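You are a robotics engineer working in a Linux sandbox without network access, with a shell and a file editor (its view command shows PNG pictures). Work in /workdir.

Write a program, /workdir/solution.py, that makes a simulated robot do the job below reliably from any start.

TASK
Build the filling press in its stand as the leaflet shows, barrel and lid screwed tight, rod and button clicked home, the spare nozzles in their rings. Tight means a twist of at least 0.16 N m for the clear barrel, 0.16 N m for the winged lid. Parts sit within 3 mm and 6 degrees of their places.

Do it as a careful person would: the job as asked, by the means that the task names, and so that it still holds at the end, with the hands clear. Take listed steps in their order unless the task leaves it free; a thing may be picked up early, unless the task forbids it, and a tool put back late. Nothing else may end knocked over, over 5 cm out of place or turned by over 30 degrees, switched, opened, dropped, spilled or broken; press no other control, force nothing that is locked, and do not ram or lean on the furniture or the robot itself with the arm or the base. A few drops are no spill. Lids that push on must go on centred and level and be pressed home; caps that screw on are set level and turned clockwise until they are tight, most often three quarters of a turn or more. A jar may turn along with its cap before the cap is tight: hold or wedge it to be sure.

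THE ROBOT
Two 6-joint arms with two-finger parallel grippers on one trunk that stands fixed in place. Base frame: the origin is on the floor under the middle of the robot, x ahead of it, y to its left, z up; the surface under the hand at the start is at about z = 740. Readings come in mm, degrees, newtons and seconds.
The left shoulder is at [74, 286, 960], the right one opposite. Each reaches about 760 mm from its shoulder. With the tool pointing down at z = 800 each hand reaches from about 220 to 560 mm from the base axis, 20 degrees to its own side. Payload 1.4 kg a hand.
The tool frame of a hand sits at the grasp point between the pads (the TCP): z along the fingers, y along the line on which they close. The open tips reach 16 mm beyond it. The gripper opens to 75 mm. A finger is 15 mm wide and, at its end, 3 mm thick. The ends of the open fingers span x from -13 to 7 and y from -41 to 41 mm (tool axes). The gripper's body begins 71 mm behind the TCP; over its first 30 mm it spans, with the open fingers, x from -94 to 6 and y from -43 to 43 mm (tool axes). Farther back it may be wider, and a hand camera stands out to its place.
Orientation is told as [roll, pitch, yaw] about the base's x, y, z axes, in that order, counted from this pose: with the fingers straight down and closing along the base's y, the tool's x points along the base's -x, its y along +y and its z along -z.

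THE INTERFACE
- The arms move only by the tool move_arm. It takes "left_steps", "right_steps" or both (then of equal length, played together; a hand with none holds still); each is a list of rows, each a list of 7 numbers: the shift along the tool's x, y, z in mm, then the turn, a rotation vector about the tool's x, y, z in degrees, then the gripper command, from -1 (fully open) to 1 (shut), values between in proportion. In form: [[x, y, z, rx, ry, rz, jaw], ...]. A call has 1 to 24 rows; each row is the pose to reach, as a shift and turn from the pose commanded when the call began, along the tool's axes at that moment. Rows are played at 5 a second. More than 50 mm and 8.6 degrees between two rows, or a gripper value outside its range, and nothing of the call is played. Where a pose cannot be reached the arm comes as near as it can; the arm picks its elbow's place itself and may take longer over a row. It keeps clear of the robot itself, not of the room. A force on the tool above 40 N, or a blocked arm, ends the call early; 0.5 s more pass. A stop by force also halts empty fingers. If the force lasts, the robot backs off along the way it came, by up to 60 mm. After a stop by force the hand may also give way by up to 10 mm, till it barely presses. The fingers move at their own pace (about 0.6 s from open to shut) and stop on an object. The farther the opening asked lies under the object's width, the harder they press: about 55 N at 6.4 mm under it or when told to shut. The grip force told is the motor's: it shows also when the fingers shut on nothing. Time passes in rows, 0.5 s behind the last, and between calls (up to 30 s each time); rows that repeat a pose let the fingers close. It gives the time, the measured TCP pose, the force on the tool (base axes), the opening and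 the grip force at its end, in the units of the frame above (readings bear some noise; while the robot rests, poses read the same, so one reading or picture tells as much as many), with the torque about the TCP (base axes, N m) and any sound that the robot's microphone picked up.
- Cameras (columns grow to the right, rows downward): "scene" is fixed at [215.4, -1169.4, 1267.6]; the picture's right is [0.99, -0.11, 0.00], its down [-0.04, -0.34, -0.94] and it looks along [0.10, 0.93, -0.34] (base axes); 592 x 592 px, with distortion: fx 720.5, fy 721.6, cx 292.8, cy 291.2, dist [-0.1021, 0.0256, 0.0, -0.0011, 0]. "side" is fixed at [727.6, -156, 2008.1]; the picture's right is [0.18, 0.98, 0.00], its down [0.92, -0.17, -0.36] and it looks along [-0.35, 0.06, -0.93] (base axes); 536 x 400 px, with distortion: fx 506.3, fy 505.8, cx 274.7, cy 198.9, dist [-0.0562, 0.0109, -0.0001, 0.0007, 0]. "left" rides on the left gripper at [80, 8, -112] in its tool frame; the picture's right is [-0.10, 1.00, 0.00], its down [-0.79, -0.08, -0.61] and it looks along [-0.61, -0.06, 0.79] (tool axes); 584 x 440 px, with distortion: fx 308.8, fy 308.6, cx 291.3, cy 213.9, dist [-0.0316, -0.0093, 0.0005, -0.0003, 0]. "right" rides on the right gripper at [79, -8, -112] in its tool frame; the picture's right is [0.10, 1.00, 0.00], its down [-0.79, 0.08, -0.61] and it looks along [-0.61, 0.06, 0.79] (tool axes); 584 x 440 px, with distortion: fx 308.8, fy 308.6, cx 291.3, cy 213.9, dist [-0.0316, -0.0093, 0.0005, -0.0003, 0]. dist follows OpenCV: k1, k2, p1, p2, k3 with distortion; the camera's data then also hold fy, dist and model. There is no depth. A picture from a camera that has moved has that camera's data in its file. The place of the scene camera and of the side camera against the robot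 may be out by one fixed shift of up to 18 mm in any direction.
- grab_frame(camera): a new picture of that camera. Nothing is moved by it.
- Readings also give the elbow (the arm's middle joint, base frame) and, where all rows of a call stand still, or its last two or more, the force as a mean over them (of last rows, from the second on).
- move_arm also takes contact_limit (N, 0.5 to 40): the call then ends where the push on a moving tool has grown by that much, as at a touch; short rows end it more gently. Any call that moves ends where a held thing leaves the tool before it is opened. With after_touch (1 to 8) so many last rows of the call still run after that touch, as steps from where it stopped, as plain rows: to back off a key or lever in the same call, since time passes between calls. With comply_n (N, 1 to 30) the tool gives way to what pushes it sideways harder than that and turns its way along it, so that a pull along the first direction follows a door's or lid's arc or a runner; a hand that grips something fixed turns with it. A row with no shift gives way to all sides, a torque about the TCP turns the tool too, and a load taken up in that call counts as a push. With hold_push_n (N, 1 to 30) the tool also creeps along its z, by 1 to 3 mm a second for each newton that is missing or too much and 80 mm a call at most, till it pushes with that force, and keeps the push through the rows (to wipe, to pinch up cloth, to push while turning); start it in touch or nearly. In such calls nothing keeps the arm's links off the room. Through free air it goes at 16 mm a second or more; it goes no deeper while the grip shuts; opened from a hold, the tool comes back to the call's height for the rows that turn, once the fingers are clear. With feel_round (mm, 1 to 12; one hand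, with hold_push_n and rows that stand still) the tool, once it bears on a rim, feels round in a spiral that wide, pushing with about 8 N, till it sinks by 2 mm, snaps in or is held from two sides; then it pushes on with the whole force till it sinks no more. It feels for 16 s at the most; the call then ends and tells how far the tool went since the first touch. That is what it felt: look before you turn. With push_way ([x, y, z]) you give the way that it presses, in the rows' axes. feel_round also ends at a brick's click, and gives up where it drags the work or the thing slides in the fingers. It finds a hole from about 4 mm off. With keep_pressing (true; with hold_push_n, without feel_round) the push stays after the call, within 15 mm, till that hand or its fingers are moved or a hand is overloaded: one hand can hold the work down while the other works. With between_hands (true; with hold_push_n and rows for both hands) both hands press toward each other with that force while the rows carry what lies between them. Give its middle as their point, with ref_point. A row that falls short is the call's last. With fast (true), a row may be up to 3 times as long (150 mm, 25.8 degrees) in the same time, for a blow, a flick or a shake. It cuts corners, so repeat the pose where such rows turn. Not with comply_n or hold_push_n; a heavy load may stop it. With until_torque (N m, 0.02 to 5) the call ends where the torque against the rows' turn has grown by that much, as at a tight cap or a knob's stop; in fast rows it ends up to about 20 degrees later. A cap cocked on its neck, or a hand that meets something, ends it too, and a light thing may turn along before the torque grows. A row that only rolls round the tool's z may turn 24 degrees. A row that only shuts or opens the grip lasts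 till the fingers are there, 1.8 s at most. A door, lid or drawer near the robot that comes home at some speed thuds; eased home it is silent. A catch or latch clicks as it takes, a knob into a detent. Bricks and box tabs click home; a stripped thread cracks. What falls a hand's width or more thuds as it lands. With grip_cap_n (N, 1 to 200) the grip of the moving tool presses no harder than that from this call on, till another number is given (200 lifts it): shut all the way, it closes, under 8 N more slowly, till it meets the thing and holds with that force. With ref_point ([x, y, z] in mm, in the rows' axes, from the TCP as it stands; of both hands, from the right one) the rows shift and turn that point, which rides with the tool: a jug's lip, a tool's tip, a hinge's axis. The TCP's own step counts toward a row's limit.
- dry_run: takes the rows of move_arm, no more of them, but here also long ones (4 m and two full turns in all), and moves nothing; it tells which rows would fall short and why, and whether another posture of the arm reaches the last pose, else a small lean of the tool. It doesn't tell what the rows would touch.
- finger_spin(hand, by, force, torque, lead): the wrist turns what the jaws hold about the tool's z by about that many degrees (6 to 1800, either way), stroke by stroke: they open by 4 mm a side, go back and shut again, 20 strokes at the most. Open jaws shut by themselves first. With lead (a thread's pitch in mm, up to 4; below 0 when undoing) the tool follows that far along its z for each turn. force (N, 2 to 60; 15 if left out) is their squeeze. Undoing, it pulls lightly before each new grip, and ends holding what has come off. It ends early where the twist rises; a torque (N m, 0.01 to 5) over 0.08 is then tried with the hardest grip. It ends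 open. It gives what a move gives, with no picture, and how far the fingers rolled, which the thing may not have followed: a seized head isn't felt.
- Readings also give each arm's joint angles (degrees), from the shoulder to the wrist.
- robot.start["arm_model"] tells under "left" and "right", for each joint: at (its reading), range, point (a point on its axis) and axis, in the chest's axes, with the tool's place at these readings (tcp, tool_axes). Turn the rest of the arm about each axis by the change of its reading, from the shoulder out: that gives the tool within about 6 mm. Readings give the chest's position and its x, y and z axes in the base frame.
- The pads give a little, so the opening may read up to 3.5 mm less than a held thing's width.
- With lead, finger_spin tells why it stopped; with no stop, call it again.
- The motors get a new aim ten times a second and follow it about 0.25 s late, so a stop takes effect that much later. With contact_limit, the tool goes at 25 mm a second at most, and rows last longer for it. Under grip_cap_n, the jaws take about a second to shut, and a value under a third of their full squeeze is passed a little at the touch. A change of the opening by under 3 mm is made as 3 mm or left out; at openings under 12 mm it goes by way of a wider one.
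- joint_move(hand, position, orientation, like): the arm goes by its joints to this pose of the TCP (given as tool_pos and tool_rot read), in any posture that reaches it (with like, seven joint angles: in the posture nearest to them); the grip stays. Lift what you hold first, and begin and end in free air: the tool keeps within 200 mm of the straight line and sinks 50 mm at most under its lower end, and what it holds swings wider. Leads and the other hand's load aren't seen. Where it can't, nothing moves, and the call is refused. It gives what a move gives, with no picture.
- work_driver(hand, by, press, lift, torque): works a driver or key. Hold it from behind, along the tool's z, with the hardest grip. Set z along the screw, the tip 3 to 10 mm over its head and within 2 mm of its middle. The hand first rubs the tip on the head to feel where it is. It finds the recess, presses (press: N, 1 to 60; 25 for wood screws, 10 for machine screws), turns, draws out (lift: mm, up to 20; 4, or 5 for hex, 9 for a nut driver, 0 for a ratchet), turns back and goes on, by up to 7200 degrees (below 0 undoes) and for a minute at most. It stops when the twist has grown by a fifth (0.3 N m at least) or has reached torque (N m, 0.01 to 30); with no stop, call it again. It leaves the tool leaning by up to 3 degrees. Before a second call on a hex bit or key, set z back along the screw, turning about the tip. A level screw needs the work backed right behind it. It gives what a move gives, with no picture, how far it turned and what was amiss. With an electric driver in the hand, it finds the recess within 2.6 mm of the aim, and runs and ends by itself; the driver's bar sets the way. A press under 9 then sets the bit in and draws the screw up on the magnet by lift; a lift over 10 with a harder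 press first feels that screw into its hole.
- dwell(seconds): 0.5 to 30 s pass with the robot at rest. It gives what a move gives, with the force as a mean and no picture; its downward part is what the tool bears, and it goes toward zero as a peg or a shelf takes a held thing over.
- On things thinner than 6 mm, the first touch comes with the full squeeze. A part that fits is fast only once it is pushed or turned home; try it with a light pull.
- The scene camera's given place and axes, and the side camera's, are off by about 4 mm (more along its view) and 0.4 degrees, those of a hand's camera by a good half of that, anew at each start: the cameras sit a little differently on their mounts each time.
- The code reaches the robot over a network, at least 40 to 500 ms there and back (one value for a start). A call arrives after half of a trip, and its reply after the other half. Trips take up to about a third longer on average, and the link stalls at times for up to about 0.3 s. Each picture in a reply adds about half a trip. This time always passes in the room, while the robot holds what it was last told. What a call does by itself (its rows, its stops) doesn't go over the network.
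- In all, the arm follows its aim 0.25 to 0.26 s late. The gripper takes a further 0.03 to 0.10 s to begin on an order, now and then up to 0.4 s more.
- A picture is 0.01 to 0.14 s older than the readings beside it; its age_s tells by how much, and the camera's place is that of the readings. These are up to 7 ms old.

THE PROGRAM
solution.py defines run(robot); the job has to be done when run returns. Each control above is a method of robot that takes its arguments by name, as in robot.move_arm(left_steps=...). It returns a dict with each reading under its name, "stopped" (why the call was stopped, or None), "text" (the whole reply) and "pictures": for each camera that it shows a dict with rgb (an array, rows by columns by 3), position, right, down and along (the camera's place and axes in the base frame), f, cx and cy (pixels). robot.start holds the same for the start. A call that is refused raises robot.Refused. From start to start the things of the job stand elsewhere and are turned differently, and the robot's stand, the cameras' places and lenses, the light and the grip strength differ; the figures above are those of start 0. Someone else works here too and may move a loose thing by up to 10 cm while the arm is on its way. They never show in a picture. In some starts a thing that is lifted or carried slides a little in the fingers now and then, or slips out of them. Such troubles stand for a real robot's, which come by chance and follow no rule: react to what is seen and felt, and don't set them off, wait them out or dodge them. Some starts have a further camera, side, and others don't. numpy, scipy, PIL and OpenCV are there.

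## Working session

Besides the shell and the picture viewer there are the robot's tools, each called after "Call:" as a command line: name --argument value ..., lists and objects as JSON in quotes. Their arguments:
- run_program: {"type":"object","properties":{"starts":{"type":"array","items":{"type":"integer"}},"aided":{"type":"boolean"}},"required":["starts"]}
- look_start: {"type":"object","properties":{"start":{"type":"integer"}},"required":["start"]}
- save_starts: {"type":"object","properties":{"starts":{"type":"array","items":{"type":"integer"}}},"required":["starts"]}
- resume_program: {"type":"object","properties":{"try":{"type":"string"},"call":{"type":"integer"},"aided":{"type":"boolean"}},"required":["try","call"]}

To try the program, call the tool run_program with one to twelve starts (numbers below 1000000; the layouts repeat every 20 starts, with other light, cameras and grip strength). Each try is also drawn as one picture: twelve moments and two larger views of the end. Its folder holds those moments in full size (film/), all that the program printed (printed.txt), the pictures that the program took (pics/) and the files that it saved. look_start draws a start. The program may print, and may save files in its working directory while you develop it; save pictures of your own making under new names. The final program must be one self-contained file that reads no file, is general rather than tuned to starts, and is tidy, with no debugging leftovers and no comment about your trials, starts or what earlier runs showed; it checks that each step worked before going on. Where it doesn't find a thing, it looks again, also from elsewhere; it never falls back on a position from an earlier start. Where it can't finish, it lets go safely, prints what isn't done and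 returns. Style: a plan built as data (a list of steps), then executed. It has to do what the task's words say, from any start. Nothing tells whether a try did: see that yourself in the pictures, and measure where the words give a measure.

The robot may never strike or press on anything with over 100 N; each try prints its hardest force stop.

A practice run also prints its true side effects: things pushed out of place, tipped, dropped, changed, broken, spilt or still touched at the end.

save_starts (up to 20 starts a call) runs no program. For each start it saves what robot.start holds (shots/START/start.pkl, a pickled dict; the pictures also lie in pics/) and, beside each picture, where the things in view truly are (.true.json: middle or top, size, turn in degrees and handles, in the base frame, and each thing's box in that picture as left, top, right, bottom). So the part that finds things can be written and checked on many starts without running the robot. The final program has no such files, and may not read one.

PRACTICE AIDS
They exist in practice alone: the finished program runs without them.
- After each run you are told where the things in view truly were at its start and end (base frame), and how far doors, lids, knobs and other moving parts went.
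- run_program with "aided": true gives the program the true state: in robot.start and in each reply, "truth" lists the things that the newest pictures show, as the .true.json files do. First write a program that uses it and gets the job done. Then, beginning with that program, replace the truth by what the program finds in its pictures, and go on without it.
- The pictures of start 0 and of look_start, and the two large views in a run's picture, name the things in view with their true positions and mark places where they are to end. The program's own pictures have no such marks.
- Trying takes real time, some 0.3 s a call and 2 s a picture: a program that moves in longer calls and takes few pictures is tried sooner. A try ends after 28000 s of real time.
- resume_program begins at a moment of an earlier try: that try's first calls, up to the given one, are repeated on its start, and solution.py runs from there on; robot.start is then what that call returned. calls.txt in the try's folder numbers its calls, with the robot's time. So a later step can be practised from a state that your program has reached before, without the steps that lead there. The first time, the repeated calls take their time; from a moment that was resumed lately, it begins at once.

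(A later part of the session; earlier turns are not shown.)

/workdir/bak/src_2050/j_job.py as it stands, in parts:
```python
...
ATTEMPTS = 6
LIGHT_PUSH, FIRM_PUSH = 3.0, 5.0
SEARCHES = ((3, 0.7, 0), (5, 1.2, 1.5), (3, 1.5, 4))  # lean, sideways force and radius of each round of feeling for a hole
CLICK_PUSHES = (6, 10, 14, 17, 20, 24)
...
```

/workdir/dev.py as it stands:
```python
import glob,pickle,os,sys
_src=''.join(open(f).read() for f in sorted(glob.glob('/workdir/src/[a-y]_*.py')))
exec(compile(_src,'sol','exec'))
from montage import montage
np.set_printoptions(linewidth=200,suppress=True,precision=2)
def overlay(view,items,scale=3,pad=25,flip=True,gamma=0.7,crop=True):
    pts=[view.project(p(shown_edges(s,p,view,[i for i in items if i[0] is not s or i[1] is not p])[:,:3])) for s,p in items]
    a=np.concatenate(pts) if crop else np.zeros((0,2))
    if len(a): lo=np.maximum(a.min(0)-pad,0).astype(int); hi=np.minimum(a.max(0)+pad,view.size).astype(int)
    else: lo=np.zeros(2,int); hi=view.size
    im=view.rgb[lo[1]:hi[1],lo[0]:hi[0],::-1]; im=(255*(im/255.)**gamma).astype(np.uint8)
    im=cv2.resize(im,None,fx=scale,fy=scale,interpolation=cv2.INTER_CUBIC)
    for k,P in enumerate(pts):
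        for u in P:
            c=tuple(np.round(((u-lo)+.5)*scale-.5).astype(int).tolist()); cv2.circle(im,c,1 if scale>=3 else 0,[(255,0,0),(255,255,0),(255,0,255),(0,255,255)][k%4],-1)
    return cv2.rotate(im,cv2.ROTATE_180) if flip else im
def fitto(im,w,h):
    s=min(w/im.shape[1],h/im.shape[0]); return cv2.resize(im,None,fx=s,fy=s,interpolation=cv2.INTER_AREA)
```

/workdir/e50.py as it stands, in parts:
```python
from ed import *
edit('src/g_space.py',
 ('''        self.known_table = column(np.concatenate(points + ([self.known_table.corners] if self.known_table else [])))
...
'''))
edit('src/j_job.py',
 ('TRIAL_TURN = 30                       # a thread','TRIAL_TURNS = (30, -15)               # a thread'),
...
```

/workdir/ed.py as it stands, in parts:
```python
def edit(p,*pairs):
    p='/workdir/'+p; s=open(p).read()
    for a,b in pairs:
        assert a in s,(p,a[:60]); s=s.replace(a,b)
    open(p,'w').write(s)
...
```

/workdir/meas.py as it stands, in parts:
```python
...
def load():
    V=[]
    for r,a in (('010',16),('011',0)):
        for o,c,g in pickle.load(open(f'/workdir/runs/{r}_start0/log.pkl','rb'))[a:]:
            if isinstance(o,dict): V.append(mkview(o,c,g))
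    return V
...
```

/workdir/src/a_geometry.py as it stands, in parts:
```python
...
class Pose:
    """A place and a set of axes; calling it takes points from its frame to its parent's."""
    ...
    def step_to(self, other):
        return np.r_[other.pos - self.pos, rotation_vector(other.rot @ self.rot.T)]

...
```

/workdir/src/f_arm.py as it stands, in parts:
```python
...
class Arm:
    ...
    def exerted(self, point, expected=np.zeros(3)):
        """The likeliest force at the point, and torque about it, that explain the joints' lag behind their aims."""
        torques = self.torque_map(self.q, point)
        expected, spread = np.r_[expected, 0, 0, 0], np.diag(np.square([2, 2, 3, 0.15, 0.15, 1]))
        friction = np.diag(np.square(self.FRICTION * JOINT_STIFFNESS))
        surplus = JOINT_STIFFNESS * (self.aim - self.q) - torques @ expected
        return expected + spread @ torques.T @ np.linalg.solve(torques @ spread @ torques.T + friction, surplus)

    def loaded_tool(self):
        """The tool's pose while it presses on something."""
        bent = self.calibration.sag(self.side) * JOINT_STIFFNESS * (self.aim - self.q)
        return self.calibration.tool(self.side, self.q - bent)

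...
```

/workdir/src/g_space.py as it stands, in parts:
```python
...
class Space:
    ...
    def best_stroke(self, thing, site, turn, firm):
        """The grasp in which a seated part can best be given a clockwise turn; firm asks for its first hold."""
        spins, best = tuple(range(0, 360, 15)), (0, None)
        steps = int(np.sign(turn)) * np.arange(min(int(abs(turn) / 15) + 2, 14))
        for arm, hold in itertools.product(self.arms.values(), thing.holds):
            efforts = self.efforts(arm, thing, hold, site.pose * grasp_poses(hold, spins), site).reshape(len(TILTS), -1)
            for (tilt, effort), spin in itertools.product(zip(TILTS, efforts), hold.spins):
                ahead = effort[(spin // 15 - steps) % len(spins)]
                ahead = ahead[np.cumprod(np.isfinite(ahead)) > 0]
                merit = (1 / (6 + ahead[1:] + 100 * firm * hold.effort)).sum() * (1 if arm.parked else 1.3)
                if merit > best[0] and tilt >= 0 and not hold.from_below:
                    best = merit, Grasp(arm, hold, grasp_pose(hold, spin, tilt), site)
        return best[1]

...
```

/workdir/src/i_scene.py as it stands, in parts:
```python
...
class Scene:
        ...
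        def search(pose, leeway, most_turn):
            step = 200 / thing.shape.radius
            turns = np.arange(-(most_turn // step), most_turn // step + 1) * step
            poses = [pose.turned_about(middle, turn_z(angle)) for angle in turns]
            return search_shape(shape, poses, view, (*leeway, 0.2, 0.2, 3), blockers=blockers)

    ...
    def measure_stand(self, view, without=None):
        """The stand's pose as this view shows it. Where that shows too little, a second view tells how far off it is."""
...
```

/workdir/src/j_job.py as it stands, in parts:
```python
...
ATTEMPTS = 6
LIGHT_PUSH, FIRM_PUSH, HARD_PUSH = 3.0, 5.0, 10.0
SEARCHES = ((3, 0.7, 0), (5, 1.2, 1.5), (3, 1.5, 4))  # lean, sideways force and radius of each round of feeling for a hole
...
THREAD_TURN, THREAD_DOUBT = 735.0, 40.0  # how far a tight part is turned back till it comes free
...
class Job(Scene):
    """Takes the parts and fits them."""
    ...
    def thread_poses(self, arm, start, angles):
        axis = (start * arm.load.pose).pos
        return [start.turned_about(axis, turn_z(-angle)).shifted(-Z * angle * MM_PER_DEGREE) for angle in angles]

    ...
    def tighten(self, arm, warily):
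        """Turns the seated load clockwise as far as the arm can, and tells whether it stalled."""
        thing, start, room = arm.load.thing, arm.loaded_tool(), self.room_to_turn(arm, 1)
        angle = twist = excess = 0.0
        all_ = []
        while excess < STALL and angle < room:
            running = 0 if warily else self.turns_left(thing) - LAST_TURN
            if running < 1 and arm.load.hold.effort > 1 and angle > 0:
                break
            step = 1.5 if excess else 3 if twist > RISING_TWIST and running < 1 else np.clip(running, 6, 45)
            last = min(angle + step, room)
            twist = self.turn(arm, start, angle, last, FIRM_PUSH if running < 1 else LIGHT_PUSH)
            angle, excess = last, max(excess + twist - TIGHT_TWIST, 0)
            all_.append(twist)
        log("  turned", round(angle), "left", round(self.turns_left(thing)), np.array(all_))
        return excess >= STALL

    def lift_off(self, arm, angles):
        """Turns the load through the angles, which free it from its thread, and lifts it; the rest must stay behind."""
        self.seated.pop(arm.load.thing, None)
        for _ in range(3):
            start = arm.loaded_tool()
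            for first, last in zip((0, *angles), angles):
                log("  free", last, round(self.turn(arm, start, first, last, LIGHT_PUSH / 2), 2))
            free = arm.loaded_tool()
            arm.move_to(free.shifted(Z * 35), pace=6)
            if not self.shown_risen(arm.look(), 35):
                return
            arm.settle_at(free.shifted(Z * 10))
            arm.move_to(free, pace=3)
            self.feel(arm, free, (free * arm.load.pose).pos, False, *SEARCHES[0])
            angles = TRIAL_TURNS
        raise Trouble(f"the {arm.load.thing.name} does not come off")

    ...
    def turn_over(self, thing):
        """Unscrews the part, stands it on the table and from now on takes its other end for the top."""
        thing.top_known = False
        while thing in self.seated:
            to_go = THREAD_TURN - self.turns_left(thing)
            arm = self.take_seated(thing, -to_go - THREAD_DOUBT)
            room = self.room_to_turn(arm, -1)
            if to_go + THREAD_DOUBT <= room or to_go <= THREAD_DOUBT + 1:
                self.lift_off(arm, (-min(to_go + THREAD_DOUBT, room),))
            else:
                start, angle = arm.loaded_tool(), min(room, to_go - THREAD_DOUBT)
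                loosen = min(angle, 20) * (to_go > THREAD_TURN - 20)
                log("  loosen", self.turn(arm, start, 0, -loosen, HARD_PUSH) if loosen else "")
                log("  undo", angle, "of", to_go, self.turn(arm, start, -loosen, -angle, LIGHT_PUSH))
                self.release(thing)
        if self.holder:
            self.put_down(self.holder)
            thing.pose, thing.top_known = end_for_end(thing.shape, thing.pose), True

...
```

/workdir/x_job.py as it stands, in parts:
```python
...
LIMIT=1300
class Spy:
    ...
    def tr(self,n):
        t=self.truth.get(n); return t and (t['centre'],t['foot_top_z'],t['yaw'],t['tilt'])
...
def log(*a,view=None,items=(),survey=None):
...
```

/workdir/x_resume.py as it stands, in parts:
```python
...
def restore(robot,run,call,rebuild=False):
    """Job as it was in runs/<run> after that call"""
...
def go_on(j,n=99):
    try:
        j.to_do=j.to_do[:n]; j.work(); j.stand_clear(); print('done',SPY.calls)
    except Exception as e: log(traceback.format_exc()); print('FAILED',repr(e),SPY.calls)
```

```bash
cd /workdir && cat x_job.py x_resume.py lg.sh mk.sh ed.py && ls runs | tail -20 && df -h /workdir | tail -1
```

```text
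import resource, pickle, time, traceback
np.set_printoptions(linewidth=200,suppress=True,precision=2)
NAMES={'press stand':'stand','drying block':'block','nozzle ring':'ring','clear barrel':'barrel','plunger rod':'rod','winged lid':'lid','thumb button':'button','piston':'piston','green nozzle':'green nozzle','pink nozzle':'pink nozzle','yellow nozzle':'yellow nozzle'}
def tpose(t):
    P=Pose([*t['centre'][:2],t['foot_top_z'][0]],turn_z(t['yaw']))
    if t['name']=='press stand': P=P*Pose([10,0,0])
    if t['tilt']>45:
        h={'clear barrel':100}.get(t['name'],38)
        P=Pose(t['centre'],turn_z(t['yaw'])@turn_y(t['tilt']))*Pose([0,0,-h/2])
    return P
LIMIT=1300
class Spy:
    def __init__(self,robot):
        global SPY; SPY=self
        self.robot=robot; self.start=robot.start; self.Refused=robot.Refused; self.truth={}; self.calls=0; self.see(robot.start)
    def see(self,r):
        for t in r.get('truth',[]) or []: self.truth[NAMES.get(t['name'],t['name'])]=t
    def __getattr__(self,n):
        f=getattr(self.robot,n)
        def g(**k):
            if self.calls>LIMIT: raise SystemError('too many calls')
            r=f(**k); self.calls+=1
            if n=='grab_frame': self.see(r)
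            else:
                for l in r.get('text','').split('\n'):
                    if l and not l.startswith(('stops so far','left_','right_','time_s','chest','left joints','right joints')): log('   >>',l[:200])
            return r
        return g
    def tr(self,n):
        t=self.truth.get(n); return t and (t['centre'],t['foot_top_z'],t['yaw'],t['tilt'])
TR=[]
LOG=open('log.txt','w')
def packv(view): return (view.side,view.q,(view.camera.pos,view.camera.rot),[(p.pos,p.rot) for s,p in view.blockers[:3]],dict(f=view.focal[0],fy=view.focal[1],cx=view.middle[0],cy=view.middle[1],dist=view.lens),cv2.imencode('.png',view.rgb)[1])
def log(*a,view=None,items=(),survey=None):
    print(SPY.calls,*a,file=LOG,flush=True)
    snapshot()
    if a[0]=='TROUBLE':
        TR.append(str(a[1])[:30])
        if TR.count(TR[-1])>=(2 if 'nowhere' in str(a[1]) else 4): raise SystemError('same trouble again')
    if survey is not None: pickle.dump(([packv(v) for v in survey],SPY.start if a[0]=='survey' else None,dict(SPY.truth)),open(f's{SPY.calls}.pkl','wb'))
    if view is not None:
        pickle.dump((a[:2],view.side,view.q,(view.camera.pos,view.camera.rot),[(p.pos,p.rot) for s,p in view.blockers[:3]],dict(f=view.focal[0],fy=view.focal[1],cx=view.middle[0],cy=view.middle[1],dist=view.lens),
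            cv2.imencode('.png',view.rgb)[1],[([k for k,v in globals().items() if v is s][0],p.pos,p.rot) for g,gp in items for s,p in ([(m,gp*mp) for m,mp in g.members] if isinstance(g,Group) else [(g,gp)])],dict(SPY.truth)),open(f'v{SPY.calls}_{a[0].split()[-1]}_{a[1] if isinstance(a[1],str) else ""}.pkl'.replace(' ','-'),'wb'))
def report(arm, seat, tag=''):
    part = arm.loaded_tool() * arm.load.pose
    d = seat.inverse * part
    w = arm.exerted(part.pos,-Z*3)
    log(f'   {tag} at', d.pos.round(1), 'lean', rotation_vector(turn_onto(Z, d.axis))[:2].round(1), 'yaw %.1f' % wrap(d.yaw, arm.load.thing.period or 15), 'F', w[:3].round(1))
JOB=None
_init=Job.__init__
def _i(self,robot):
    global JOB; _init(self,robot); JOB=self
Job.__init__=_i
def pp(p): return p and (p.pos,p.rot)
def snapshot():
    j=JOB
    if j is None or j.space.known_table is None: return
    pickle.dump(dict(values=j.calibration.values,mounts={s:pp(m) for s,m in j.calibration.mounts.items()},poses={n:pp(t.pose) for n,t in j.things.items()},seated={t.name:pp(p) for t,p in j.seated.items()},brought={t.name:pp(p) for t,p in j.brought.items()},to_do=list(j.to_do),top=j.things['barrel'].top_known,
        arms={s:(a.aim,a.opening,a.load and (a.load.thing.name,tuple(vars(a.load.hold).values()),pp(a.load.pose))) for s,a in j.arms.items()},leaflets=[h.corners for h in j.space.leaflets],table=j.space.known_table.corners[j.space.known_table.hull.vertices],truth=SPY.truth),open(f'st{SPY.calls}.pkl','wb'))
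_run=run
def run(robot):
    t0=time.time()
    try: _run(Spy(robot))
    except Exception as e: log(traceback.format_exc()); print('CRASH',repr(e))
    print('calls',SPY.calls,'real',round(time.time()-t0),'cpu',round(time.process_time()),'MB',resource.getrusage(0).ru_maxrss//1000)
import glob,os
def restore(robot,run,call,rebuild=False):
    """Job as it was in runs/<run> after that call"""
    d='/workdir/runs/'+run; V,start,T=pickle.load(open(sorted(glob.glob(d+'/s[0-9]*.pkl'),key=lambda f:int(os.path.basename(f)[1:-4]))[0] if not os.path.exists(d+'/origin') else open(d+'/origin').read(),'rb'))
    open('origin','w').write(open(d+'/origin').read() if os.path.exists(d+'/origin') else sorted(glob.glob(d+'/s[0-9]*.pkl'),key=lambda f:int(os.path.basename(f)[1:-4]))[0])
    V=[View(dict(pic,rgb=cv2.imdecode(png,1)),side,q,Pose(*cam),[(s,Pose(*p)) for s,p in zip([PALM,FINGERS[-1],FINGERS[1]],bl)]) for side,q,cam,bl,pic,png in V]
    spy=Spy(robot); now=spy.start; spy.start=start; j=Job(spy); spy.calls=call; spy.truth.update(T)
    for a in j.arms.values():
        if f'{a.side}_tool_pos' in now: a.note(now)
    P=lambda p:p and Pose(*p)
    if rebuild:
        lf,ta=j.look_from,Arm.take_aim; j.look_from=lambda places:V; Arm.take_aim=lambda s:None; j.survey(); del j.look_from; Arm.take_aim=ta
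        for a in j.arms.values(): a.aim=a.q
        return j
    S=pickle.load(open(f'{d}/st{call}.pkl','rb')); j.calibration.values=S['values']; j.overview=V; j.brightness=table_brightness(TABLE_MIDDLE,120,V); j.calibration.update(V); spy.truth.update(S['truth'])
    for n,p in S['poses'].items(): j.things[n].pose=P(p)
    j.seated.update({j.things[n]:P(p) for n,p in S['seated'].items()})
    j.brought.update({j.things[n]:P(p) for n,p in S['brought'].items()}); j.to_do=S['to_do']; j.things['barrel'].top_known=S['top']
    for s,(aim,op,load) in S['arms'].items():
        a=j.arms[s]; a.aim,a.opening=aim,op
        if f'{s}_tool_pos' not in now: a.note(spy.dwell(seconds=0.5))
        if load: t=j.things[load[0]]; a.load=Load(t,t.holds[load[1]] if isinstance(load[1],int) else Hold(*load[1]),P(load[2]),P(load[2]))
    j.space.leaflets=[Hull(c) for c in S['leaflets']]; j.space.known_table=Hull(S['table']); j.space.note_table()
    return j
def go_on(j,n=99):
    try:
        j.to_do=j.to_do[:n]; j.work(); j.stand_clear(); print('done',SPY.calls)
    except Exception as e: log(traceback.format_exc()); print('FAILED',repr(e),SPY.calls)
#!/bin/bash
# lg.sh run from to
awk -v a=$2 -v b=$3 '$1+0>=a && $1+0<=b' runs/$1/log.txt | sed -e 's/array//g' -e 's/  */ /g' -e 's/\[ /[/g' -e 's/ \]/]/g' -e 's/\.0\([],]\)/\1/g' | cut -c1-${4:-150}
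#!/bin/bash
cat /workdir/src/[a-y]_*.py "$@" > /workdir/solution.py
def edit(p,*pairs):
    p='/workdir/'+p; s=open(p).read()
    for a,b in pairs:
        assert a in s,(p,a[:60]); s=s.replace(a,b)
    open(p,'w').write(s)
def between(p,a,b,new):
    p='/workdir/'+p; s=open(p).read(); i=s.index(a); j=s.index(b,i) if b else len(s); open(p,'w').write(s[:i]+new+s[j:])
044_start42
044_start44
045_start33
046_start25
046_start26
046_start27
046_start28
046_start30
046_start31
046_start53
046_start64
047_start64
048_start27
049_start25
049_start26
049_start27
049_start28
049_start30
049_start31
049_start64
/dev/vda        252G  9.1G   73G  12% /
```

```bash
cd /workdir && ./lg.sh 049_start25 330 470 260
```

```text
330 grip [-0.76 0.47 -0.75] [-0.93 -1.03 1.98] 39.8
332 turned 90 left 330 [0.16 0.1]
335 stroke left 37 70
343 glance 0 40
343 measure stand 0.77 824 [-0.94 0.18 -0.45 -0.05 0.02 -0.34] 0.77
343 refined 0.61 328 [0.39 -1.41 -0.04]
347 grip [0.11 -0.34 -0.27] [0.21 -0.74 1.41] 39.8
350 turned 95 left 235 [0.14 0.16 0.18]
353 stroke left 45 70
362 glance 0 80
362 measure stand 0.85 865 [0.4 -0.05 -0.52 0.07 0.1 0.03] 0.85
362 refined 0.61 259 [0.88 -1.74 0.01]
365 grip [0.17 0.55 0.65] [0.85 -1.02 5.52] 40.3
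368 turned 110 left 125 [0.22 0.22 0.22]
371 stroke left 45 70
379 glance 0 80
379 measure stand 0.86 881 [0.66 0.57 -0.3 0.05 0.08 0.15] 0.86
379 refined 0.6 251 [-0.01 -0.96 -0.69]
384 grip [-0.66 -0.85 -0.48] [-1.82 -2.23 -0.68] 40.0
396 turned 110 left 15 [0.17 0.18 0.19 0.2 0.26 0.19 0.2 0.13 0.23 0.17 0.2 0.21]
399 stroke left 37 70
403 measure stand 0.65 434 [-1.64 -0.98 -1.37 -0.01 -0.04 0.52] 0.65
408 grip [0.26 0.14 -0.75] [1.45 0.62 1.6] 39.8
422 turned 80 left -65 [0.19 0.15 0.3 0.26 0.21 0.12 0.2 0.15 0.21 0.18 0.25 0.23 0.22 0.39]
425 stroke left 37 70
429 measure stand 0.49 356 [0.1 6.23 -0.03 0.01 0. -0.63] 0.49
448 locate stand 6
448 find stand [0.65 0.4 0.] None ([577, -15, 765], [740, 790], -90, 0)
```

```bash
cd /workdir && ./lg.sh 049_start25 240 330 260; ./lg.sh 049_start25 448 640 260; ls runs/049_start25 | head -80; cat showv.py t39.py
```

```text
240 measure barrel 0.74 330 [-1.44 -1.2 2.38 -0.72 0.18 3.55] 0.68
246 grip [-0.49 1.16 -0.92] [0.08 2.86 -1.4] 40.0
249 in hand 0.79 331 [0.22 -0.62 0.76 0.15 0.23 -0.36]
253 in hand 0.7 330 [0.33 -0.58 0.45 0.14 0.21 -0.31]
253 measure stand 0.87 727 [-0.52 0.9 -1.22 -0.07 0.08 0.15] 0.87
262 over at [-1.5 -3.8 13.6] lean [-0.8 0.4] yaw -0.0 F [0.3 -0. 0.6]
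263 touch at [-0.2 -1.6 6.9] lean [-0.4 0.1] yaw -0.0 F [0.4 -0.1 0.1]
264 down at [0.3 -1.1 7.2] lean [0.1 -0.1] yaw -0.0 F [-0.1 -0. -3.]
265 turned 30 left 690 [0.21]
268 stroke left 37 70
272 measure stand 0.71 492 [1.19 -2.26 -1.02 -0.27 -0.12 0.03] 0.64
277 grip [-0.35 0.04 0.64] [-0.37 1.53 -1.31] 39.8
279 turned 90 left 600 [0.19 0.22]
282 stroke left 37 70
290 glance 0 40
290 measure stand 0.77 824 [-1.49 -0.05 -0.2 0.03 0.13 -0.55] 0.77
290 refined 0.67 321 [0.1 -0.19 0.05]
295 grip [-0.5 0.09 1.15] [-0.24 0.6 2.06] 39.8
297 turned 90 left 510 [0.14 0.12]
300 stroke left 37 70
308 glance 0 40
308 measure stand 0.79 804 [0.4 0.17 -0.45 0.04 0.12 0.01] 0.79
308 refined 0.64 323 [0.08 0.09 0.13]
315 grip [-0.3 -0.31 -0.81] [-0.22 0.1 -0.18] 39.8
317 turned 90 left 420 [0.07 0.2]
320 stroke left 37 70
324 measure stand 0.66 421 [0.77 -0.27 0.27 -0.08 -0.02 0.5] 0.66
330 grip [-0.76 0.47 -0.75] [-0.93 -1.03 1.98] 39.8
448 locate stand 6
448 find stand [0.65 0.4 0.] None ([577, -15, 765], [740, 790], -90, 0)
522 locate stand 24
522 find stand [0.66 0. 0.] (([569.55, -15.69, 765.]), 0) ([577, -15, 765], [740, 790], -90, 0)
522 TROUBLE the stand was not seen where it had been
527 stroke right 45 70
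535 glance 0 80
535 measure stand 0.45 616 [1.05 -0.22 -0.5 0.04 0.05 -0.27] 0.45
535 refined 0.43 287 [-1.13 1.92 2.39]
541 grip [1.27 -0.72 -0.34] [1.75 -0.41 -0.36] 40.3
555 turned 70 left -135 [0.17 0.24 0.34 0.16 0.21 0.18 0.25 0.19 0.21 0.19 0.35 0.33 0.42 0.48]
558 stroke right 45 70
566 glance 0 80
566 measure stand 0.71 605 [-0.54 -0.42 -0.39 0.04 0.21 -0.18] 0.71
566 refined 0.73 273 [-0.9 0.51 0.39]
569 grip [0.73 -0.43 -0.11] [0.82 -0.54 -0.82] 40.3
573 turned 12 left -147 [0.34 0.55 0.63 0.85]
582 glance 0 80
582 measure stand 0.87 321 [-0.57 0.03 -0.14 0.07 0.21 -0.84] 0.87
582 refined 0.86 125 [-2.77 1.49 0.11]
582 check barrel 0.7 261 [0.92 -0.33 -0.03 0.3 0.03 6.5]
582 truth ([577, 25, 837], [787, 887], 110, 0)
582 ===== try_thread lid
582 take lid left tilt 37 3.5 False [379.98 -98.51 740.] to goal
588 measure lid 0.79 351 [-1.96 -1.56 1.76 -0.04 0.16 0.4] 0.79
595 grip [-0.31 -0.3 0.23] [-0.12 -0.09 0.65] 47.8
598 in hand 0.85 301 [0.13 -0.14 0.39 0.23 0.38 0.26]
602 in hand 0.85 301 [0.15 -0.21 0.42 0.18 0.42 0.04]
602 measure stand 0.77 580 [-1.9 0.76 0.3 -0.15 0.25 0.65] 0.77
606 over at [4.4 7.9 15.9] lean [-0.1 0.2] yaw -87.0 F [0.6 -0.4 -1.]
607 touch at [5.1 10.8 9.9] lean [0.4 -0.3] yaw -86.8 F [0.9 -0.4 -1.8]
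612 over at [-0.4 -1.4 14.8] lean [-0.4 0.1] yaw -87.0 F [0.2 -0.3 0.3]
613 touch at [1.7 2.4 7.8] lean [0.6 -0.3] yaw -86.9 F [0.4 -0. -1.3]
614 down at [0.5 2.5 6.4] lean [0.2 -0.1] yaw -86.9 F [-0.6 -0.3 -2.9]
616 shaken down at [2.4 2.7 5.5] lean [0.4 -0.2] yaw -87.1 F [-0.3 0.2 -4.8]
616 thread takes True ([577, 25, 837], [787, 887], 110, 0)
617 free 30 0.19
618 free -15.0 -0.13
621 risen? 0.6 229 0.39 166
625 in hand 0.85 294 [0.29 -0.16 0.31 0.18 1.09 0.08]
627 put down [0.55 -0.62 1.3 -0.26 -0.22 0.02]
629 truth ([356, -102, 776], [764, 789], 179, 1)
629 ===== set_in piston
629 take piston right tilt 45 14 False [498.84 -177.12 740.] to goal
634 measure piston 0.87 269 [4.06 3.73 -2.07 0.05 0.06 -0.] 0.87
639 grip [0.28 -0.39 0.31] [0.79 -1.09 0.3] 16.1
calls.txt
film
film.png
log.txt
pics
printed.txt
s448.pkl
s522.pkl
s75.pkl
solution.py
st100.pkl
st1001.pkl
st1007.pkl
st1008.pkl
st1009.pkl
st1010.pkl
st1011.pkl
st1015.pkl
st1019.pkl
st1025.pkl
st1026.pkl
st1027.pkl
st1028.pkl
st1029.pkl
st1031.pkl
st1039.pkl
st1043.pkl
st1049.pkl
st105.pkl
st1050.pkl
st1051.pkl
st1052.pkl
st1053.pkl
st1057.pkl
st1061.pkl
st1070.pkl
st1071.pkl
st1072.pkl
st1073.pkl
st1074.pkl
st1078.pkl
st1082.pkl
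st1090.pkl
st1091.pkl
st1092.pkl
st1093.pkl
st1094.pkl
st1103.pkl
st113.pkl
st116.pkl
st120.pkl
st129.pkl
st133.pkl
st137.pkl
st142.pkl
st145.pkl
st149.pkl
st153.pkl
st154.pkl
st155.pkl
st156.pkl
st161.pkl
st165.pkl
st170.pkl
st173.pkl
st177.pkl
st183.pkl
st187.pkl
st191.pkl
st197.pkl
st200.pkl
st204.pkl
st206.pkl
st208.pkl
st213.pkl
st219.pkl
st222.pkl
st227.pkl
st229.pkl
st231.pkl
from dev import *
def loadv(f):
    tag,side,q,cam,bl,pic,png,items,truth=pickle.load(open(f,'rb'))
    pic['rgb']=cv2.imdecode(png,1); v=View(pic,side,q,Pose(*cam),[(s,Pose(*p)) for s,p in zip([PALM,FINGERS[-1],FINGERS[1]],bl)])
    return v,[(globals()[n],Pose(p,r)) for n,p,r in items],truth
if __name__=='__main__':
    d=sys.argv[1]; full=sys.argv[2]=='f'; ims=[]
    for k in sys.argv[3:]:
        for f in sorted(glob.glob(f'runs/{d}/v{k}*.pkl' if '_' in k else f'runs/{d}/v{k}_*.pkl'))[:1]:
            v,items,_=loadv(f); im=fitto(overlay(v,items,scale=2 if full else 3,crop=not full,pad=30),440 if full else 330,330)
            c=np.zeros((330,440 if full else 330,3),np.uint8); c[:im.shape[0],:im.shape[1]]=im[:330,:c.shape[1]]; cv2.putText(c,os.path.basename(f)[:-4],(3,12),0,.45,(255,255,255)); ims.append(c)
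    n=3 if full else 4
    while len(ims)%n and len(ims)>n: ims.append(ims[0]*0)
    cv2.imwrite('v/s.png',np.vstack([np.hstack(ims[i:i+n]) for i in range(0,len(ims),n)]))
from showv import *
ims=[]
for d,k in [a.split(':') for a in sys.argv[1:]]:
    f=sorted(glob.glob(f'runs/{d}/v{k}*.pkl'))[0]; v,items,_=loadv(f); im=fitto(overlay(v,items,scale=3,pad=25),440,520)
    c=np.zeros((520,440,3),np.uint8); c[:im.shape[0],:im.shape[1]]=im[:520,:440]; ims.append(c)
cv2.imwrite('v/s.png',np.hstack(ims))
```

```bash
cd /workdir && cat > x_e1.py <<'EOF'
def run(robot):
    j=restore(robot,'049_start25',399)
    t=Job.turn
    def turn(self,arm,start,first,last,push):
        r=t(self,arm,start,first,last,push)
        want=self.thread_poses(arm,start,[last])[0]*arm.load.pose
        part=arm.loaded_tool()*arm.load.pose
        top=Pose(Z*80)
        arm.robot.grab_frame(camera='scene')
        log('     ',round(last),round(r,2),(want*top).step_to(part*top),arm.exerted((part*top).pos,-Z*push),SPY.tr('barrel'),SPY.tr('ring'))
        return r
    Job.turn=turn
    LIM=SPY.calls
    global LIMIT; LIMIT=445
    go_on(j,1)
EOF
./mk.sh x_job.py x_resume.py x_e1.py; grep -n "JOINT_STIFFNESS =" src/*.py; sed -n 395,402p runs/049_start25/calls.txt | cut -c1-150
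```

```text
src/a_geometry.py:123:JOINT_STIFFNESS = np.array([80, 80, 80, 10.5, 10.5, 10.5]) * np.pi / 180  # N m per degree
395 610.8 s move_arm
396 612.0 s move_arm
397 612.8 s move_arm
398 614.1 s move_arm
399 616.1 s move_arm
400 621.3 s move_arm
401 622.2 s joint_move
402 623.4 s dwell
```

Call:
resume_program --try "049_start25" --call 399 --aided true

```text
start 25: the program ran to its end; ended at 673 s after 47 calls; force stops 0; side effects: none; picture: runs/050_start25/film.png
truly, at the start (base frame, mm): press stand middle [577.0, -15.0, 765.0], turned -90.0 degrees; nozzle ring middle [472.0, 74.0, 747.0], turned 149.0 degrees; pink nozzle middle [608.0, 182.0, 759.0], turned 43.0 degrees; yellow nozzle middle [517.0, 266.0, 759.0], turned 42.0 degrees; green nozzle middle [313.0, 134.0, 759.0], turned 20.0 degrees; piston middle [502.0, -185.0, 751.0], turned 2.0 degrees; clear barrel middle [363.0, 4.0, 760.0], turned -10.0 degrees; plunger rod middle [393.0, 89.0, 798.0], turned -82.0 degrees; winged lid middle [385.0, -105.0, 751.0], turned -174.0 degrees; thumb button middle [673.0, -97.0, 752.0], turned -4.0 degrees; crank handle middle [347.0, 460.0, 756.0], turned -90.0 degrees; rubber chuck middle [347.0, 525.0, 750.0], turned -90.0 degrees; small wheel middle [427.0, 525.0, 754.0], turned -90.0 degrees; drying block middle [383.0, 154.0, 756.0], turned -82.0 degrees; green felt pen middle [447.0, 414.0, 758.0], turned -90.0 degrees; pen rest middle [447.0, 409.0, 749.0], turned -90.0 degrees
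truly, at the end (base frame, mm): press stand middle [577.0, -15.0, 765.0], turned -90.0 degrees; nozzle ring middle [579.0, 20.0, 796.0], turned 84.0 degrees; pink nozzle middle [577.0, -76.0, 779.0], turned 0.0 degrees; yellow nozzle middle [579.0, 20.0, 786.0], turned -111.0 degrees; green nozzle middle [576.0, -34.0, 779.0], turned -20.0 degrees; piston middle [502.0, -185.0, 751.0], turned 2.0 degrees; clear barrel middle [576.0, 27.0, 841.0], turned -179.0 degrees; plunger rod middle [393.0, 89.0, 798.0], turned -82.0 degrees; winged lid middle [385.0, -105.0, 751.0], turned -174.0 degrees; thumb button middle [673.0, -97.0, 752.0], turned -4.0 degrees; drying block middle [383.0, 154.0, 756.0], turned -82.0 degrees; leaflet middle [835.0, -28.0, 873.0], turned -96.0 degrees; purple pen holder middle [590.0, 415.0, 782.0], turned -90.0 degrees; green felt pen middle [447.0, 414.0, 758.0], turned -90.0 degrees; thumb nut middle [522.0, 420.0, 747.0], turned -90.0 degrees; pen rest middle [447.0, 409.0, 749.0], turned -90.0 degrees
FAILED SystemError('too many calls') 446
```

```bash
cd /workdir && ./lg.sh 050_start25 399 450 300
```

```text
399 ===== screw_tight barrel
399 stroke left 37 70
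403 measure stand 0.64 485 [-1.88 -0.56 -1.01 0.06 0.02 0.48] 0.64
407 grip [-0.17 -0.43 -1.02] [1.59 -0.05 2.] 39.8
409 6 0.15 [0.03 0.19 -2. 0.02 0.5 0.58] [0.35 0.02 -4.46 -0. -0.04 -0.14] ([573, 24, 841], [788, 894], -107, 9) ([580, 25, 796], [783, 809], 145, 9)
411 12 0.28 [0.02 0.1 -1.91 0.24 -0.03 1.08] [0.4 0.67 -4.75 -0.14 0.06 -0.29] ([572, 24, 841], [787, 895], -113, 9) ([580, 24, 796], [782, 809], 144, 9)
413 18 0.27 [0.28 0.72 -1.38 -0.22 0.13 1.3] [0.17 0.39 -4.72 -0.02 0.01 -0.27] ([573, 25, 841], [788, 895], -118, 9) ([580, 24, 796], [783, 809], 141, 9)
415 24 0.26 [0.35 0.56 -1.01 -0.35 0.33 1.34] [0.23 0.27 -4.73 0.02 -0.03 -0.26] ([573, 25, 841], [788, 895], -124, 9) ([580, 24, 796], [783, 809], 139, 9)
417 30 0.25 [1.37 -0.05 -0.5 -0.1 -0.16 1.14] [0.03 0.59 -4.72 -0.07 0.04 -0.26] ([575, 25, 842], [788, 896], -130, 9) ([582, 23, 797], [783, 810], 132, 9)
419 36 0.19 [1.8 0.29 0.29 -0.02 -0.22 0.94] [-0. 0.39 -4.83 -0.06 0.03 -0.2] ([575, 25, 842], [788, 896], -137, 9) ([582, 23, 797], [783, 810], 126, 9)
421 42 0.14 [1.67 0.55 -0.26 0.04 -0.4 0.69] [-0.3 0.42 -4.78 -0.05 0.04 -0.15] ([575, 26, 842], [788, 896], -143, 9) ([582, 22, 797], [783, 810], 120, 9)
423 48 0.12 [2.01 2.21 -0.65 0.36 -0.44 0.75] [-0.36 0.19 -4.77 -0.06 0.05 -0.13] ([575, 26, 842], [788, 896], -149, 9) ([581, 23, 797], [783, 810], 114, 9)
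425 54 0.07 [1.17 2.59 -0.59 0.49 -0.26 0.54] [-0.17 -0.03 -4.9 -0.05 0.04 -0.08] ([575, 27, 842], [788, 895], -155, 9) ([580, 23, 796], [783, 810], 108, 9)
427 60 0.14 [1.04 2.59 -0.32 0.63 -0.35 0.74] [-0.1 0.21 -4.92 -0.1 0.07 -0.15] ([575, 27, 842], [788, 895], -161, 9) ([580, 23, 796], [783, 809], 102, 9)
429 66 0.15 [0.74 0.57 -0.92 0.58 -0.15 0.56] [0.04 0.52 -4.56 -0.13 0.07 -0.16] ([575, 27, 841], [788, 895], -167, 8) ([580, 22, 796], [783, 809], 96, 9)
431 72 0.18 [1.56 1.25 -0.44 0.36 -0.56 0.69] [-0.42 0.58 -4.8 -0.08 0.08 -0.18] ([576, 26, 841], [788, 895], -173, 9) ([580, 21, 796], [783, 809], 90, 9)
433 78 0.23 [0.91 0.73 -1.28 0.39 -0.05 0.88] [-0.19 0.66 -4.58 -0.08 0.05 -0.23] ([576, 26, 841], [788, 895], -179, 8) ([579, 21, 796], [783, 809], 84, 8)
435 80 0.3 [1.65 1.47 -0.34 0.1 -0.27 1.17] [-0.55 0.66 -4.98 -0.02 0.05 -0.3] ([576, 27, 841], [787, 895], 180, 9) ([579, 20, 796], [783, 809], 82, 9)
435 turned 80 left -65 [0.15 0.28 0.27 0.26 0.25 0.19 0.14 0.12 0.07 0.14 0.15 0.18 0.23 0.3]
438 stroke left 37 70
442 measure stand 0.58 550 [0.06 0.36 -1.27 -0.14 0.03 -0.06] 0.58
446 Traceback (most recent call last):
```

```bash
cd /workdir && cat > t50.py <<'EOF'
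import pickle,glob,sys,os,re
for d in sys.argv[1:]:
    out=[]
    for f in sorted(glob.glob(f'runs/{d}/v*measure_stand.pkl'),key=lambda f:int(re.search(r'/v(\d+)',f).group(1))):
        T=pickle.load(open(f,'rb'))[-1]
        r,b=T.get('ring'),T.get('barrel')
        if r and b and b['centre'][2]>800: out.append((int(re.search(r'/v(\d+)',f).group(1)),r['centre'][2],r['yaw'],r['tilt'],b['centre'][2],b['yaw'],b['tilt']))
    if len(sys.argv)==2:
        for o in out: print(o)
    else: print(d,[ (o[0],o[1],o[3]) for o in out if o[3]>1.5 or o[1]>792.5])
EOF
python3 t50.py 049_start25; python3 t50.py $(ls runs | grep -E '^04[3-9]'); grep -h -B0 "  grip" runs/04[4-9]*/log.txt | sed -e 's/\[ */[/g' | awk '{print}' | python3 -c "
import sys,re,numpy as np
rows=[]
for l in sys.stdin:
    v=re.findall(r'-?\d+\.?\d*',l)
    v=[float(x) for x in v]
    if len(v)==8: rows.append(v[1:])
a=np.array(rows); b=a[(a[:,6]>38)&(a[:,6]<42)]
print(len(b),np.percentile(b[:,5]-b[:,2],[1,10,50,90,97,99,100]))
b=a[(a[:,6]>46)&(a[:,6]<49)]
print(len(b),np.percentile(b[:,5]-b[:,2],[1,10,50,90,97,99,100]))
"
```

```text
(253, 791.0, 150.0, 0, 874.0, -127.0, 1)
(272, 791.0, 148.0, 0, 843.0, -155.0, 0)
(290, 791.0, 147.0, 0, 842.0, 116.0, 0)
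(308, 791.0, 148.0, 0, 842.0, 28.0, 0)
(324, 791.0, 148.0, 0, 841.0, -60.0, 0)
(343, 791.0, 147.0, 0, 840.0, -150.0, 0)
(362, 791.0, 148.0, 0, 839.0, 117.0, 0)
(379, 791.0, 148.0, 0, 838.0, 8.0, 0)
(403, 795.0, 146.0, 8, 841.0, -102.0, 8)
(429, 796.0, 83.0, 9, 841.0, -179.0, 9)
(535, 796.0, 83.0, 9, 841.0, -179.0, 9)
(566, 791.0, 29.0, 0, 837.0, 116.0, 0)
(582, 791.0, 27.0, 0, 837.0, 110.0, 0)
(602, 791.0, 27.0, 0, 837.0, 110.0, 0)
(650, 791.0, 32.0, 0, 837.0, 115.0, 0)
(672, 791.0, 32.0, 0, 837.0, 115.0, 0)
(676, 791.0, 32.0, 0, 837.0, 115.0, 0)
(697, 791.0, 32.0, 0, 837.0, 115.0, 0)
(721, 791.0, 30.0, 0, 837.0, 114.0, 0)
(736, 791.0, 30.0, 0, 837.0, 114.0, 0)
(903, 791.0, 25.0, 0, 837.0, 109.0, 0)
(924, 791.0, 25.0, 0, 837.0, 109.0, 0)
(942, 791.0, 26.0, 0, 837.0, 110.0, 0)
(962, 791.0, 27.0, 0, 837.0, 110.0, 0)
(982, 791.0, 28.0, 0, 837.0, 111.0, 0)
(1001, 791.0, 28.0, 0, 837.0, 112.0, 0)
(1019, 791.0, 28.0, 0, 837.0, 112.0, 0)
(1043, 791.0, 28.0, 0, 837.0, 112.0, 0)
(1061, 791.0, 29.0, 0, 837.0, 112.0, 0)
(1082, 791.0, 29.0, 0, 837.0, 112.0, 0)
(1103, 791.0, 28.0, 0, 837.0, 111.0, 0)
043_start2 []
044_start2 []
044_start20 []
044_start21 []
044_start23 []
044_start33 []
044_start4 [(590, 795.0, 8), (608, 795.0, 8)]
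044_start42 []
044_start44 [(441, 796.0, 8)]
045_start33 []
046_start25 []
046_start26 []
046_start27 []
046_start28 []
046_start30 []
046_start31 []
046_start53 []
046_start64 []
047_start64 []
048_start27 []
049_start25 [(403, 795.0, 8), (429, 796.0, 9), (535, 796.0, 9)]
049_start26 []
049_start27 []
049_start28 [(278, 821.0, 1), (290, 819.0, 1)]
049_start30 []
049_start31 []
049_start64 []
244 [-2.9857 -1.904  -0.005   1.59    2.7242  3.0499  4.87  ]
126 [-1.6075 -0.765  -0.01    0.75    1.3575  1.7475  3.91  ]
```

```bash
cd /workdir && cat > x_e1.py <<'EOF'
FIRM_PUSH=8.0
def run(robot):
    j=restore(robot,'049_start25',371)
    t=Job.turn
    def turn(self,arm,start,first,last,push):
        r=t(self,arm,start,first,last,push)
        want=self.thread_poses(arm,start,[last])[0]*arm.load.pose
        part=arm.loaded_tool()*arm.load.pose
        top=Pose(Z*80)
        arm.robot.grab_frame(camera='scene')
        log('     ',round(last),push,round(r,2),(want*top).step_to(part*top),arm.exerted((part*top).pos,-Z*push),SPY.tr('barrel'),SPY.tr('ring'),arm.q.round())
        return r
    Job.turn=turn
    global LIMIT; LIMIT=460
    go_on(j,1)
EOF
./mk.sh x_job.py x_resume.py x_e1.py
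```

```text
(no output)
```

Call:
resume_program --try "049_start25" --call 371 --aided true

```text
start 25: the program ran to its end; ended at 659 s after 76 calls; force stops 0; side effects: none; picture: runs/051_start25/film.png
truly, at the start (base frame, mm): press stand middle [577.0, -15.0, 765.0], turned -90.0 degrees; nozzle ring middle [472.0, 74.0, 747.0], turned 149.0 degrees; pink nozzle middle [608.0, 182.0, 759.0], turned 43.0 degrees; yellow nozzle middle [517.0, 266.0, 759.0], turned 42.0 degrees; green nozzle middle [313.0, 134.0, 759.0], turned 20.0 degrees; piston middle [502.0, -185.0, 751.0], turned 2.0 degrees; clear barrel middle [363.0, 4.0, 760.0], turned -10.0 degrees; plunger rod middle [393.0, 89.0, 798.0], turned -82.0 degrees; winged lid middle [385.0, -105.0, 751.0], turned -174.0 degrees; thumb button middle [673.0, -97.0, 752.0], turned -4.0 degrees; crank handle middle [347.0, 460.0, 756.0], turned -90.0 degrees; rubber chuck middle [347.0, 525.0, 750.0], turned -90.0 degrees; small wheel middle [427.0, 525.0, 754.0], turned -90.0 degrees; drying block middle [383.0, 154.0, 756.0], turned -82.0 degrees; green felt pen middle [447.0, 414.0, 758.0], turned -90.0 degrees; pen rest middle [447.0, 409.0, 749.0], turned -90.0 degrees
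truly, at the end (base frame, mm): press stand middle [577.0, -15.0, 765.0], turned -90.0 degrees; nozzle ring middle [577.0, 25.0, 791.0], turned 147.0 degrees; pink nozzle middle [577.0, -76.0, 779.0], turned 0.0 degrees; yellow nozzle middle [577.0, 25.0, 782.0], turned -48.0 degrees; green nozzle middle [576.0, -34.0, 779.0], turned -20.0 degrees; piston middle [502.0, -185.0, 751.0], turned 2.0 degrees; clear barrel middle [577.0, 25.0, 837.0], turned -129.0 degrees; plunger rod middle [393.0, 89.0, 798.0], turned -82.0 degrees; winged lid middle [385.0, -105.0, 751.0], turned -174.0 degrees; thumb button middle [673.0, -97.0, 752.0], turned -4.0 degrees; crank handle middle [347.0, 460.0, 756.0], turned -90.0 degrees; rubber chuck middle [347.0, 525.0, 750.0], turned -90.0 degrees; green felt pen middle [447.0, 414.0, 758.0], turned -90.0 degrees; small wheel middle [427.0, 525.0, 754.0], turned -90.0 degrees; pen rest middle [447.0, 409.0, 749.0], turned -90.0 degrees; drive wheel middle [402.0, 620.0, 753.0], turned -90.0 degrees
done 447
```

```bash
cd /workdir && ./lg.sh 051_start25 371 470 300
```

```text
371 ===== screw_tight barrel
371 stroke left 45 70
379 glance 0 80
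379 measure stand 0.85 861 [0.26 0.08 -0.51 0.03 0.08 -0.01] 0.85
379 refined 0.66 251 [0.06 -0.86 -0.5]
385 grip [0.56 -1.21 -0.69] [-0.43 -0.81 -1.52] 40.0
387 45 3.0 0.24 [-0.73 0.03 -0.07 0.32 0.27 0.76] [0.9 0.46 -3.16 -0.13 0.03 -0.25] ([577, 23, 839], [788, 890], -35, 2) ([577, 25, 792], [783, 801], 148, 2) [29. 41. 83. 10. 94. 9.]
389 55 3.0 0.17 [-0.49 1.39 0.64 -0.16 0.13 0.85] [0.36 0.09 -3.35 0. 0.01 -0.17] ([577, 23, 839], [788, 889], -45, 2) ([577, 25, 792], [784, 801], 147, 2) [27. 40. 84. 8. 85. 0.]
391 61 8.0 0.23 [-0.85 0.63 -0.16 -0.31 -0.02 0.95] [0.06 0.58 -8.2 -0.01 0.04 -0.24] ([577, 24, 838], [788, 889], -51, 2) ([577, 25, 792], [784, 800], 147, 1) [26. 41. 84. 8. 80. -5.]
393 67 8.0 0.21 [-0.15 1.88 -0.52 -0.01 0.19 1.04] [0.1 0.25 -8.11 -0.01 0.02 -0.21] ([577, 23, 838], [788, 889], -57, 2) ([577, 25, 792], [784, 801], 147, 2) [25. 41. 82. 10. 76. -10.]
395 73 8.0 0.17 [-0.37 1.47 -0.69 -0.12 0.6 0.9] [0.21 0. -8.12 0.04 -0.03 -0.17] ([577, 24, 838], [787, 889], -63, 2) ([577, 25, 792], [784, 800], 147, 1) [23. 42. 80. 13. 70. -15.]
397 79 8.0 0.14 [-0.91 1.45 -0.88 -0.25 0.69 0.76] [0.14 -0.1 -8.25 0.07 -0.04 -0.13] ([577, 24, 838], [787, 889], -69, 1) ([577, 25, 792], [784, 800], 147, 1) [22. 44. 78. 16. 65. -21.]
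399 85 8.0 0.17 [-0.87 1.9 -0.97 0.06 0.77 0.88] [0.26 -0.06 -8.16 0.02 -0.02 -0.17] ([577, 24, 838], [787, 889], -75, 2) ([577, 25, 792], [784, 801], 147, 2) [22. 45. 74. 20. 61. -26.]
401 91 8.0 0.19 [-1.26 1.54 -0.35 -0.07 0.55 0.78] [0.12 0.1 -8.35 0.03 -0. -0.19] ([576, 24, 838], [787, 889], -81, 2) ([577, 25, 792], [784, 800], 147, 2) [21. 47. 70. 25. 57. -33.]
403 97 8.0 0.26 [-0.75 2.13 -0.62 0.24 0.66 1.07] [0.16 0.2 -8.17 -0.01 0.01 -0.26] ([576, 24, 838], [787, 889], -87, 2) ([577, 25, 792], [784, 801], 147, 2) [20. 50. 64. 31. 54. -39.]
405 103 8.0 0.21 [-0.77 2.4 -0.88 0.29 0.92 1.] [0.24 -0.06 -8.12 0.01 -0.02 -0.22] ([576, 24, 838], [787, 889], -93, 2) ([577, 25, 792], [784, 801], 147, 2) [19. 54. 57. 39. 50. -46.]
407 109 8.0 0.34 [-0.59 2.77 -0.3 0.13 0.49 1.12] [-0.32 0.3 -8.44 0.03 0.02 -0.32] ([576, 24, 838], [787, 889], -98, 2) ([577, 25, 792], [784, 801], 147, 2) [19. 58. 48. 47. 47. -53.]
409 110 8.0 0.23 [-0.96 2.4 -0.53 0.28 0.67 0.86] [0.01 0.06 -8.23 0. 0.01 -0.22] ([576, 24, 838], [787, 889], -100, 2) ([577, 25, 792], [784, 801], 147, 2) [19. 60. 45. 50. 47. -55.]
409 turned 110 left 15 [0.24 0.17 0.23 0.21 0.17 0.14 0.17 0.19 0.26 0.21 0.34 0.23]
412 stroke left 37 70
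416 measure stand 0.71 459 [-1.47 0. -0.89 0.08 0.06 0.32] 0.71
421 grip [0.09 0.98 0.64] [0.47 2.27 -0.06] 39.8
423 6 8.0 0.13 [-0.26 -1.08 -0.79 -0.05 0.03 0.38] [0.27 0.42 -7.87 -0.06 0.02 -0.13] ([577, 25, 837], [787, 887], -104, 0) ([577, 25, 791], [784, 799], 147, 0) [31. 50. 62. 34. 105. 28.]
425 12 8.0 0.19 [0.04 -0.73 -0.58 -0.15 -0.03 0.75] [0.27 0.49 -7.89 -0.06 0.02 -0.2] ([577, 25, 837], [787, 887], -110, 0) ([577, 25, 791], [784, 799], 147, 0) [30. 49. 65. 30. 102. 23.]
427 18 8.0 0.4 [-0.12 -0.73 -0.92 -0.02 -0.04 1.58] [0.66 0.99 -7.9 -0.15 0.07 -0.42] ([577, 25, 837], [787, 887], -115, 0) ([577, 25, 791], [784, 799], 147, 0) [30. 48. 67. 28. 99. 18.]
429 21 8.0 0.34 [0.18 -0.52 -0.61 -0.11 -0. 1.4] [0.48 0.78 -7.88 -0.11 0.04 -0.35] ([577, 25, 837], [787, 887], -118, 0) ([577, 25, 791], [784, 799], 147, 0) [29. 47. 68. 27. 96. 15.]
431 24 8.0 0.41 [0.2 -0.13 -0.7 -0.12 -0.03 1.78] [0.5 0.93 -7.89 -0.12 0.06 -0.43] ([577, 25, 837], [787, 887], -121, 0) ([577, 25, 791], [784, 799], 147, 0) [29. 47. 68. 26. 95. 12.]
433 27 8.0 0.35 [0.42 0.29 -0.75 -0.27 0.14 1.63] [0.3 0.63 -7.81 -0.05 0.02 -0.35] ([577, 25, 837], [787, 887], -124, 0) ([577, 25, 792], [784, 799], 147, 0) [28. 47. 69. 26. 92. 9.]
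435 30 8.0 0.37 [0.66 0.43 -0.58 -0.27 0.01 1.76] [0.21 0.74 -7.84 -0.06 0.04 -0.38] ([577, 25, 837], [787, 887], -127, 0) ([577, 25, 792], [784, 799], 147, 0) [28. 46. 69. 25. 90. 7.]
437 33 8.0 0.46 [0.52 0.19 -0.57 -0.18 0.07 2.08] [0.4 1. -7.83 -0.11 0.06 -0.47] ([577, 25, 837], [787, 887], -129, 0) ([577, 25, 792], [784, 799], 147, 0) [27. 46. 69. 25. 89. 4.]
439 36 8.0 0.7 [1.04 0.86 -0.53 -0.62 0.41 3.43] [0.54 1.21 -7.78 -0.07 0.03 -0.72] ([577, 25, 837], [787, 887], -130, 0) ([577, 25, 792], [784, 799], 147, 0) [27. 46. 69. 25. 87. 3.]
441 38 8.0 0.82 [0.51 0.47 -1.1 -0.68 0.37 3.83] [0.52 1.67 -7.74 -0.11 0.07 -0.84] ([577, 25, 837], [787, 887], -130, 0) ([577, 25, 792], [784, 799], 147, 0) [27. 46. 70. 25. 86. 2.]
441 turned 38 left -22 [0.13 0.19 0.4 0.34 0.41 0.35 0.37 0.46 0.7 0.82]
446 measure stand 0.86 451 [0.43 -0.39 -1.17 -0.08 0.05 -0.04] 0.86
446 check barrel 0.73 278 [-0.11 0.35 0.91 -0.44 0.21 -4.78]
446 truth ([577, 25, 837], [787, 887], -129, 0)
```

```bash
cd /workdir && cat > e51.py <<'EOF'
from ed import *
edit('src/j_job.py',
 ('LIGHT_PUSH, FIRM_PUSH, HARD_PUSH = 3.0, 5.0, 10.0','LIGHT_PUSH, FIRM_PUSH = 3.0, 5.0\nTURNING_PUSH = 9.0  # keeps the ring flat in its pocket'),
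 ('twist = self.turn(arm, start, angle, last, FIRM_PUSH if running < 1 else LIGHT_PUSH)','twist = self.turn(arm, start, angle, last, TURNING_PUSH)'),
 ('''                start, angle = arm.loaded_tool(), min(room, to_go - THREAD_DOUBT)
                loosen = min(angle, 20) * (to_go > THREAD_TURN - 20)
                log("  loosen", self.turn(arm, start, 0, -loosen, HARD_PUSH) if loosen else "")
                log("  undo", angle, "of", to_go, self.turn(arm, start, -loosen, -angle, LIGHT_PUSH))
''','''                self.turn(arm, arm.loaded_tool(), 0, -min(room, to_go - THREAD_DOUBT), TURNING_PUSH)
                log("  undo", room, "of", to_go)
'''),
 ('''                log("  free", last, round(self.turn(arm, start, first, last, LIGHT_PUSH / 2), 2))
''','''                self.turn(arm, start, first, last, LIGHT_PUSH / 2)
'''))
edit('src/g_space.py',
 ('merit = (1 / (6 + ahead[1:] + 100 * firm * hold.effort)).sum() * (1 if arm.parked else 1.3)',
  'merit = (1 / (6 + ahead[1:] + 100 * firm * hold.effort)).sum() * (1 if arm.parked else 1.3) / (10 + ahead[:1].sum())'))
EOF
python3 e51.py && ./mk.sh x_job.py && python3 -c "import ast;ast.parse(open('solution.py').read())" && grep -n "HARD_PUSH" solution.py; grep -h -A3 "stroke" runs/049_start30/log.txt | grep -E "stroke|off" | head -30
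```

```text
271   stroke left 22 70
286   stroke left 22 70
300   stroke left 22 70
316   stroke left 22 70
336   stroke left 22 70
416   stroke left 22 70
428   stroke left 22 70
442   stroke left 22 70
456   stroke left 22 70
471   stroke left 22 70
486   stroke left 22 70
584   stroke left 22 70
599   stroke left 22 70
617   stroke left 22 70
631   stroke left 22 70
648   stroke left 22 70
801   stroke left 37 3.5
811   off 40 [ 20.43 -13.35  43.07  -3.38  -5.19  -0.16] [-5.38  1.72  0.5 ] [ 0.03  0.68 -1.83  7.61  0.    0.19]
816   stroke left 22 3.5
833   stroke left 30 16.5
846   stroke left 30 3.5
863   stroke left 22 3.5
873   off 40 [ 26.32 -14.26  36.38  -3.42  -6.22  -0.03] [-6.37  2.4   0.47] [-0.03  1.16 -3.4   9.7  -0.01  0.1 ]
878   stroke left 30 3.5
891   stroke left 37 16.5
905   stroke left 22 3.5
```

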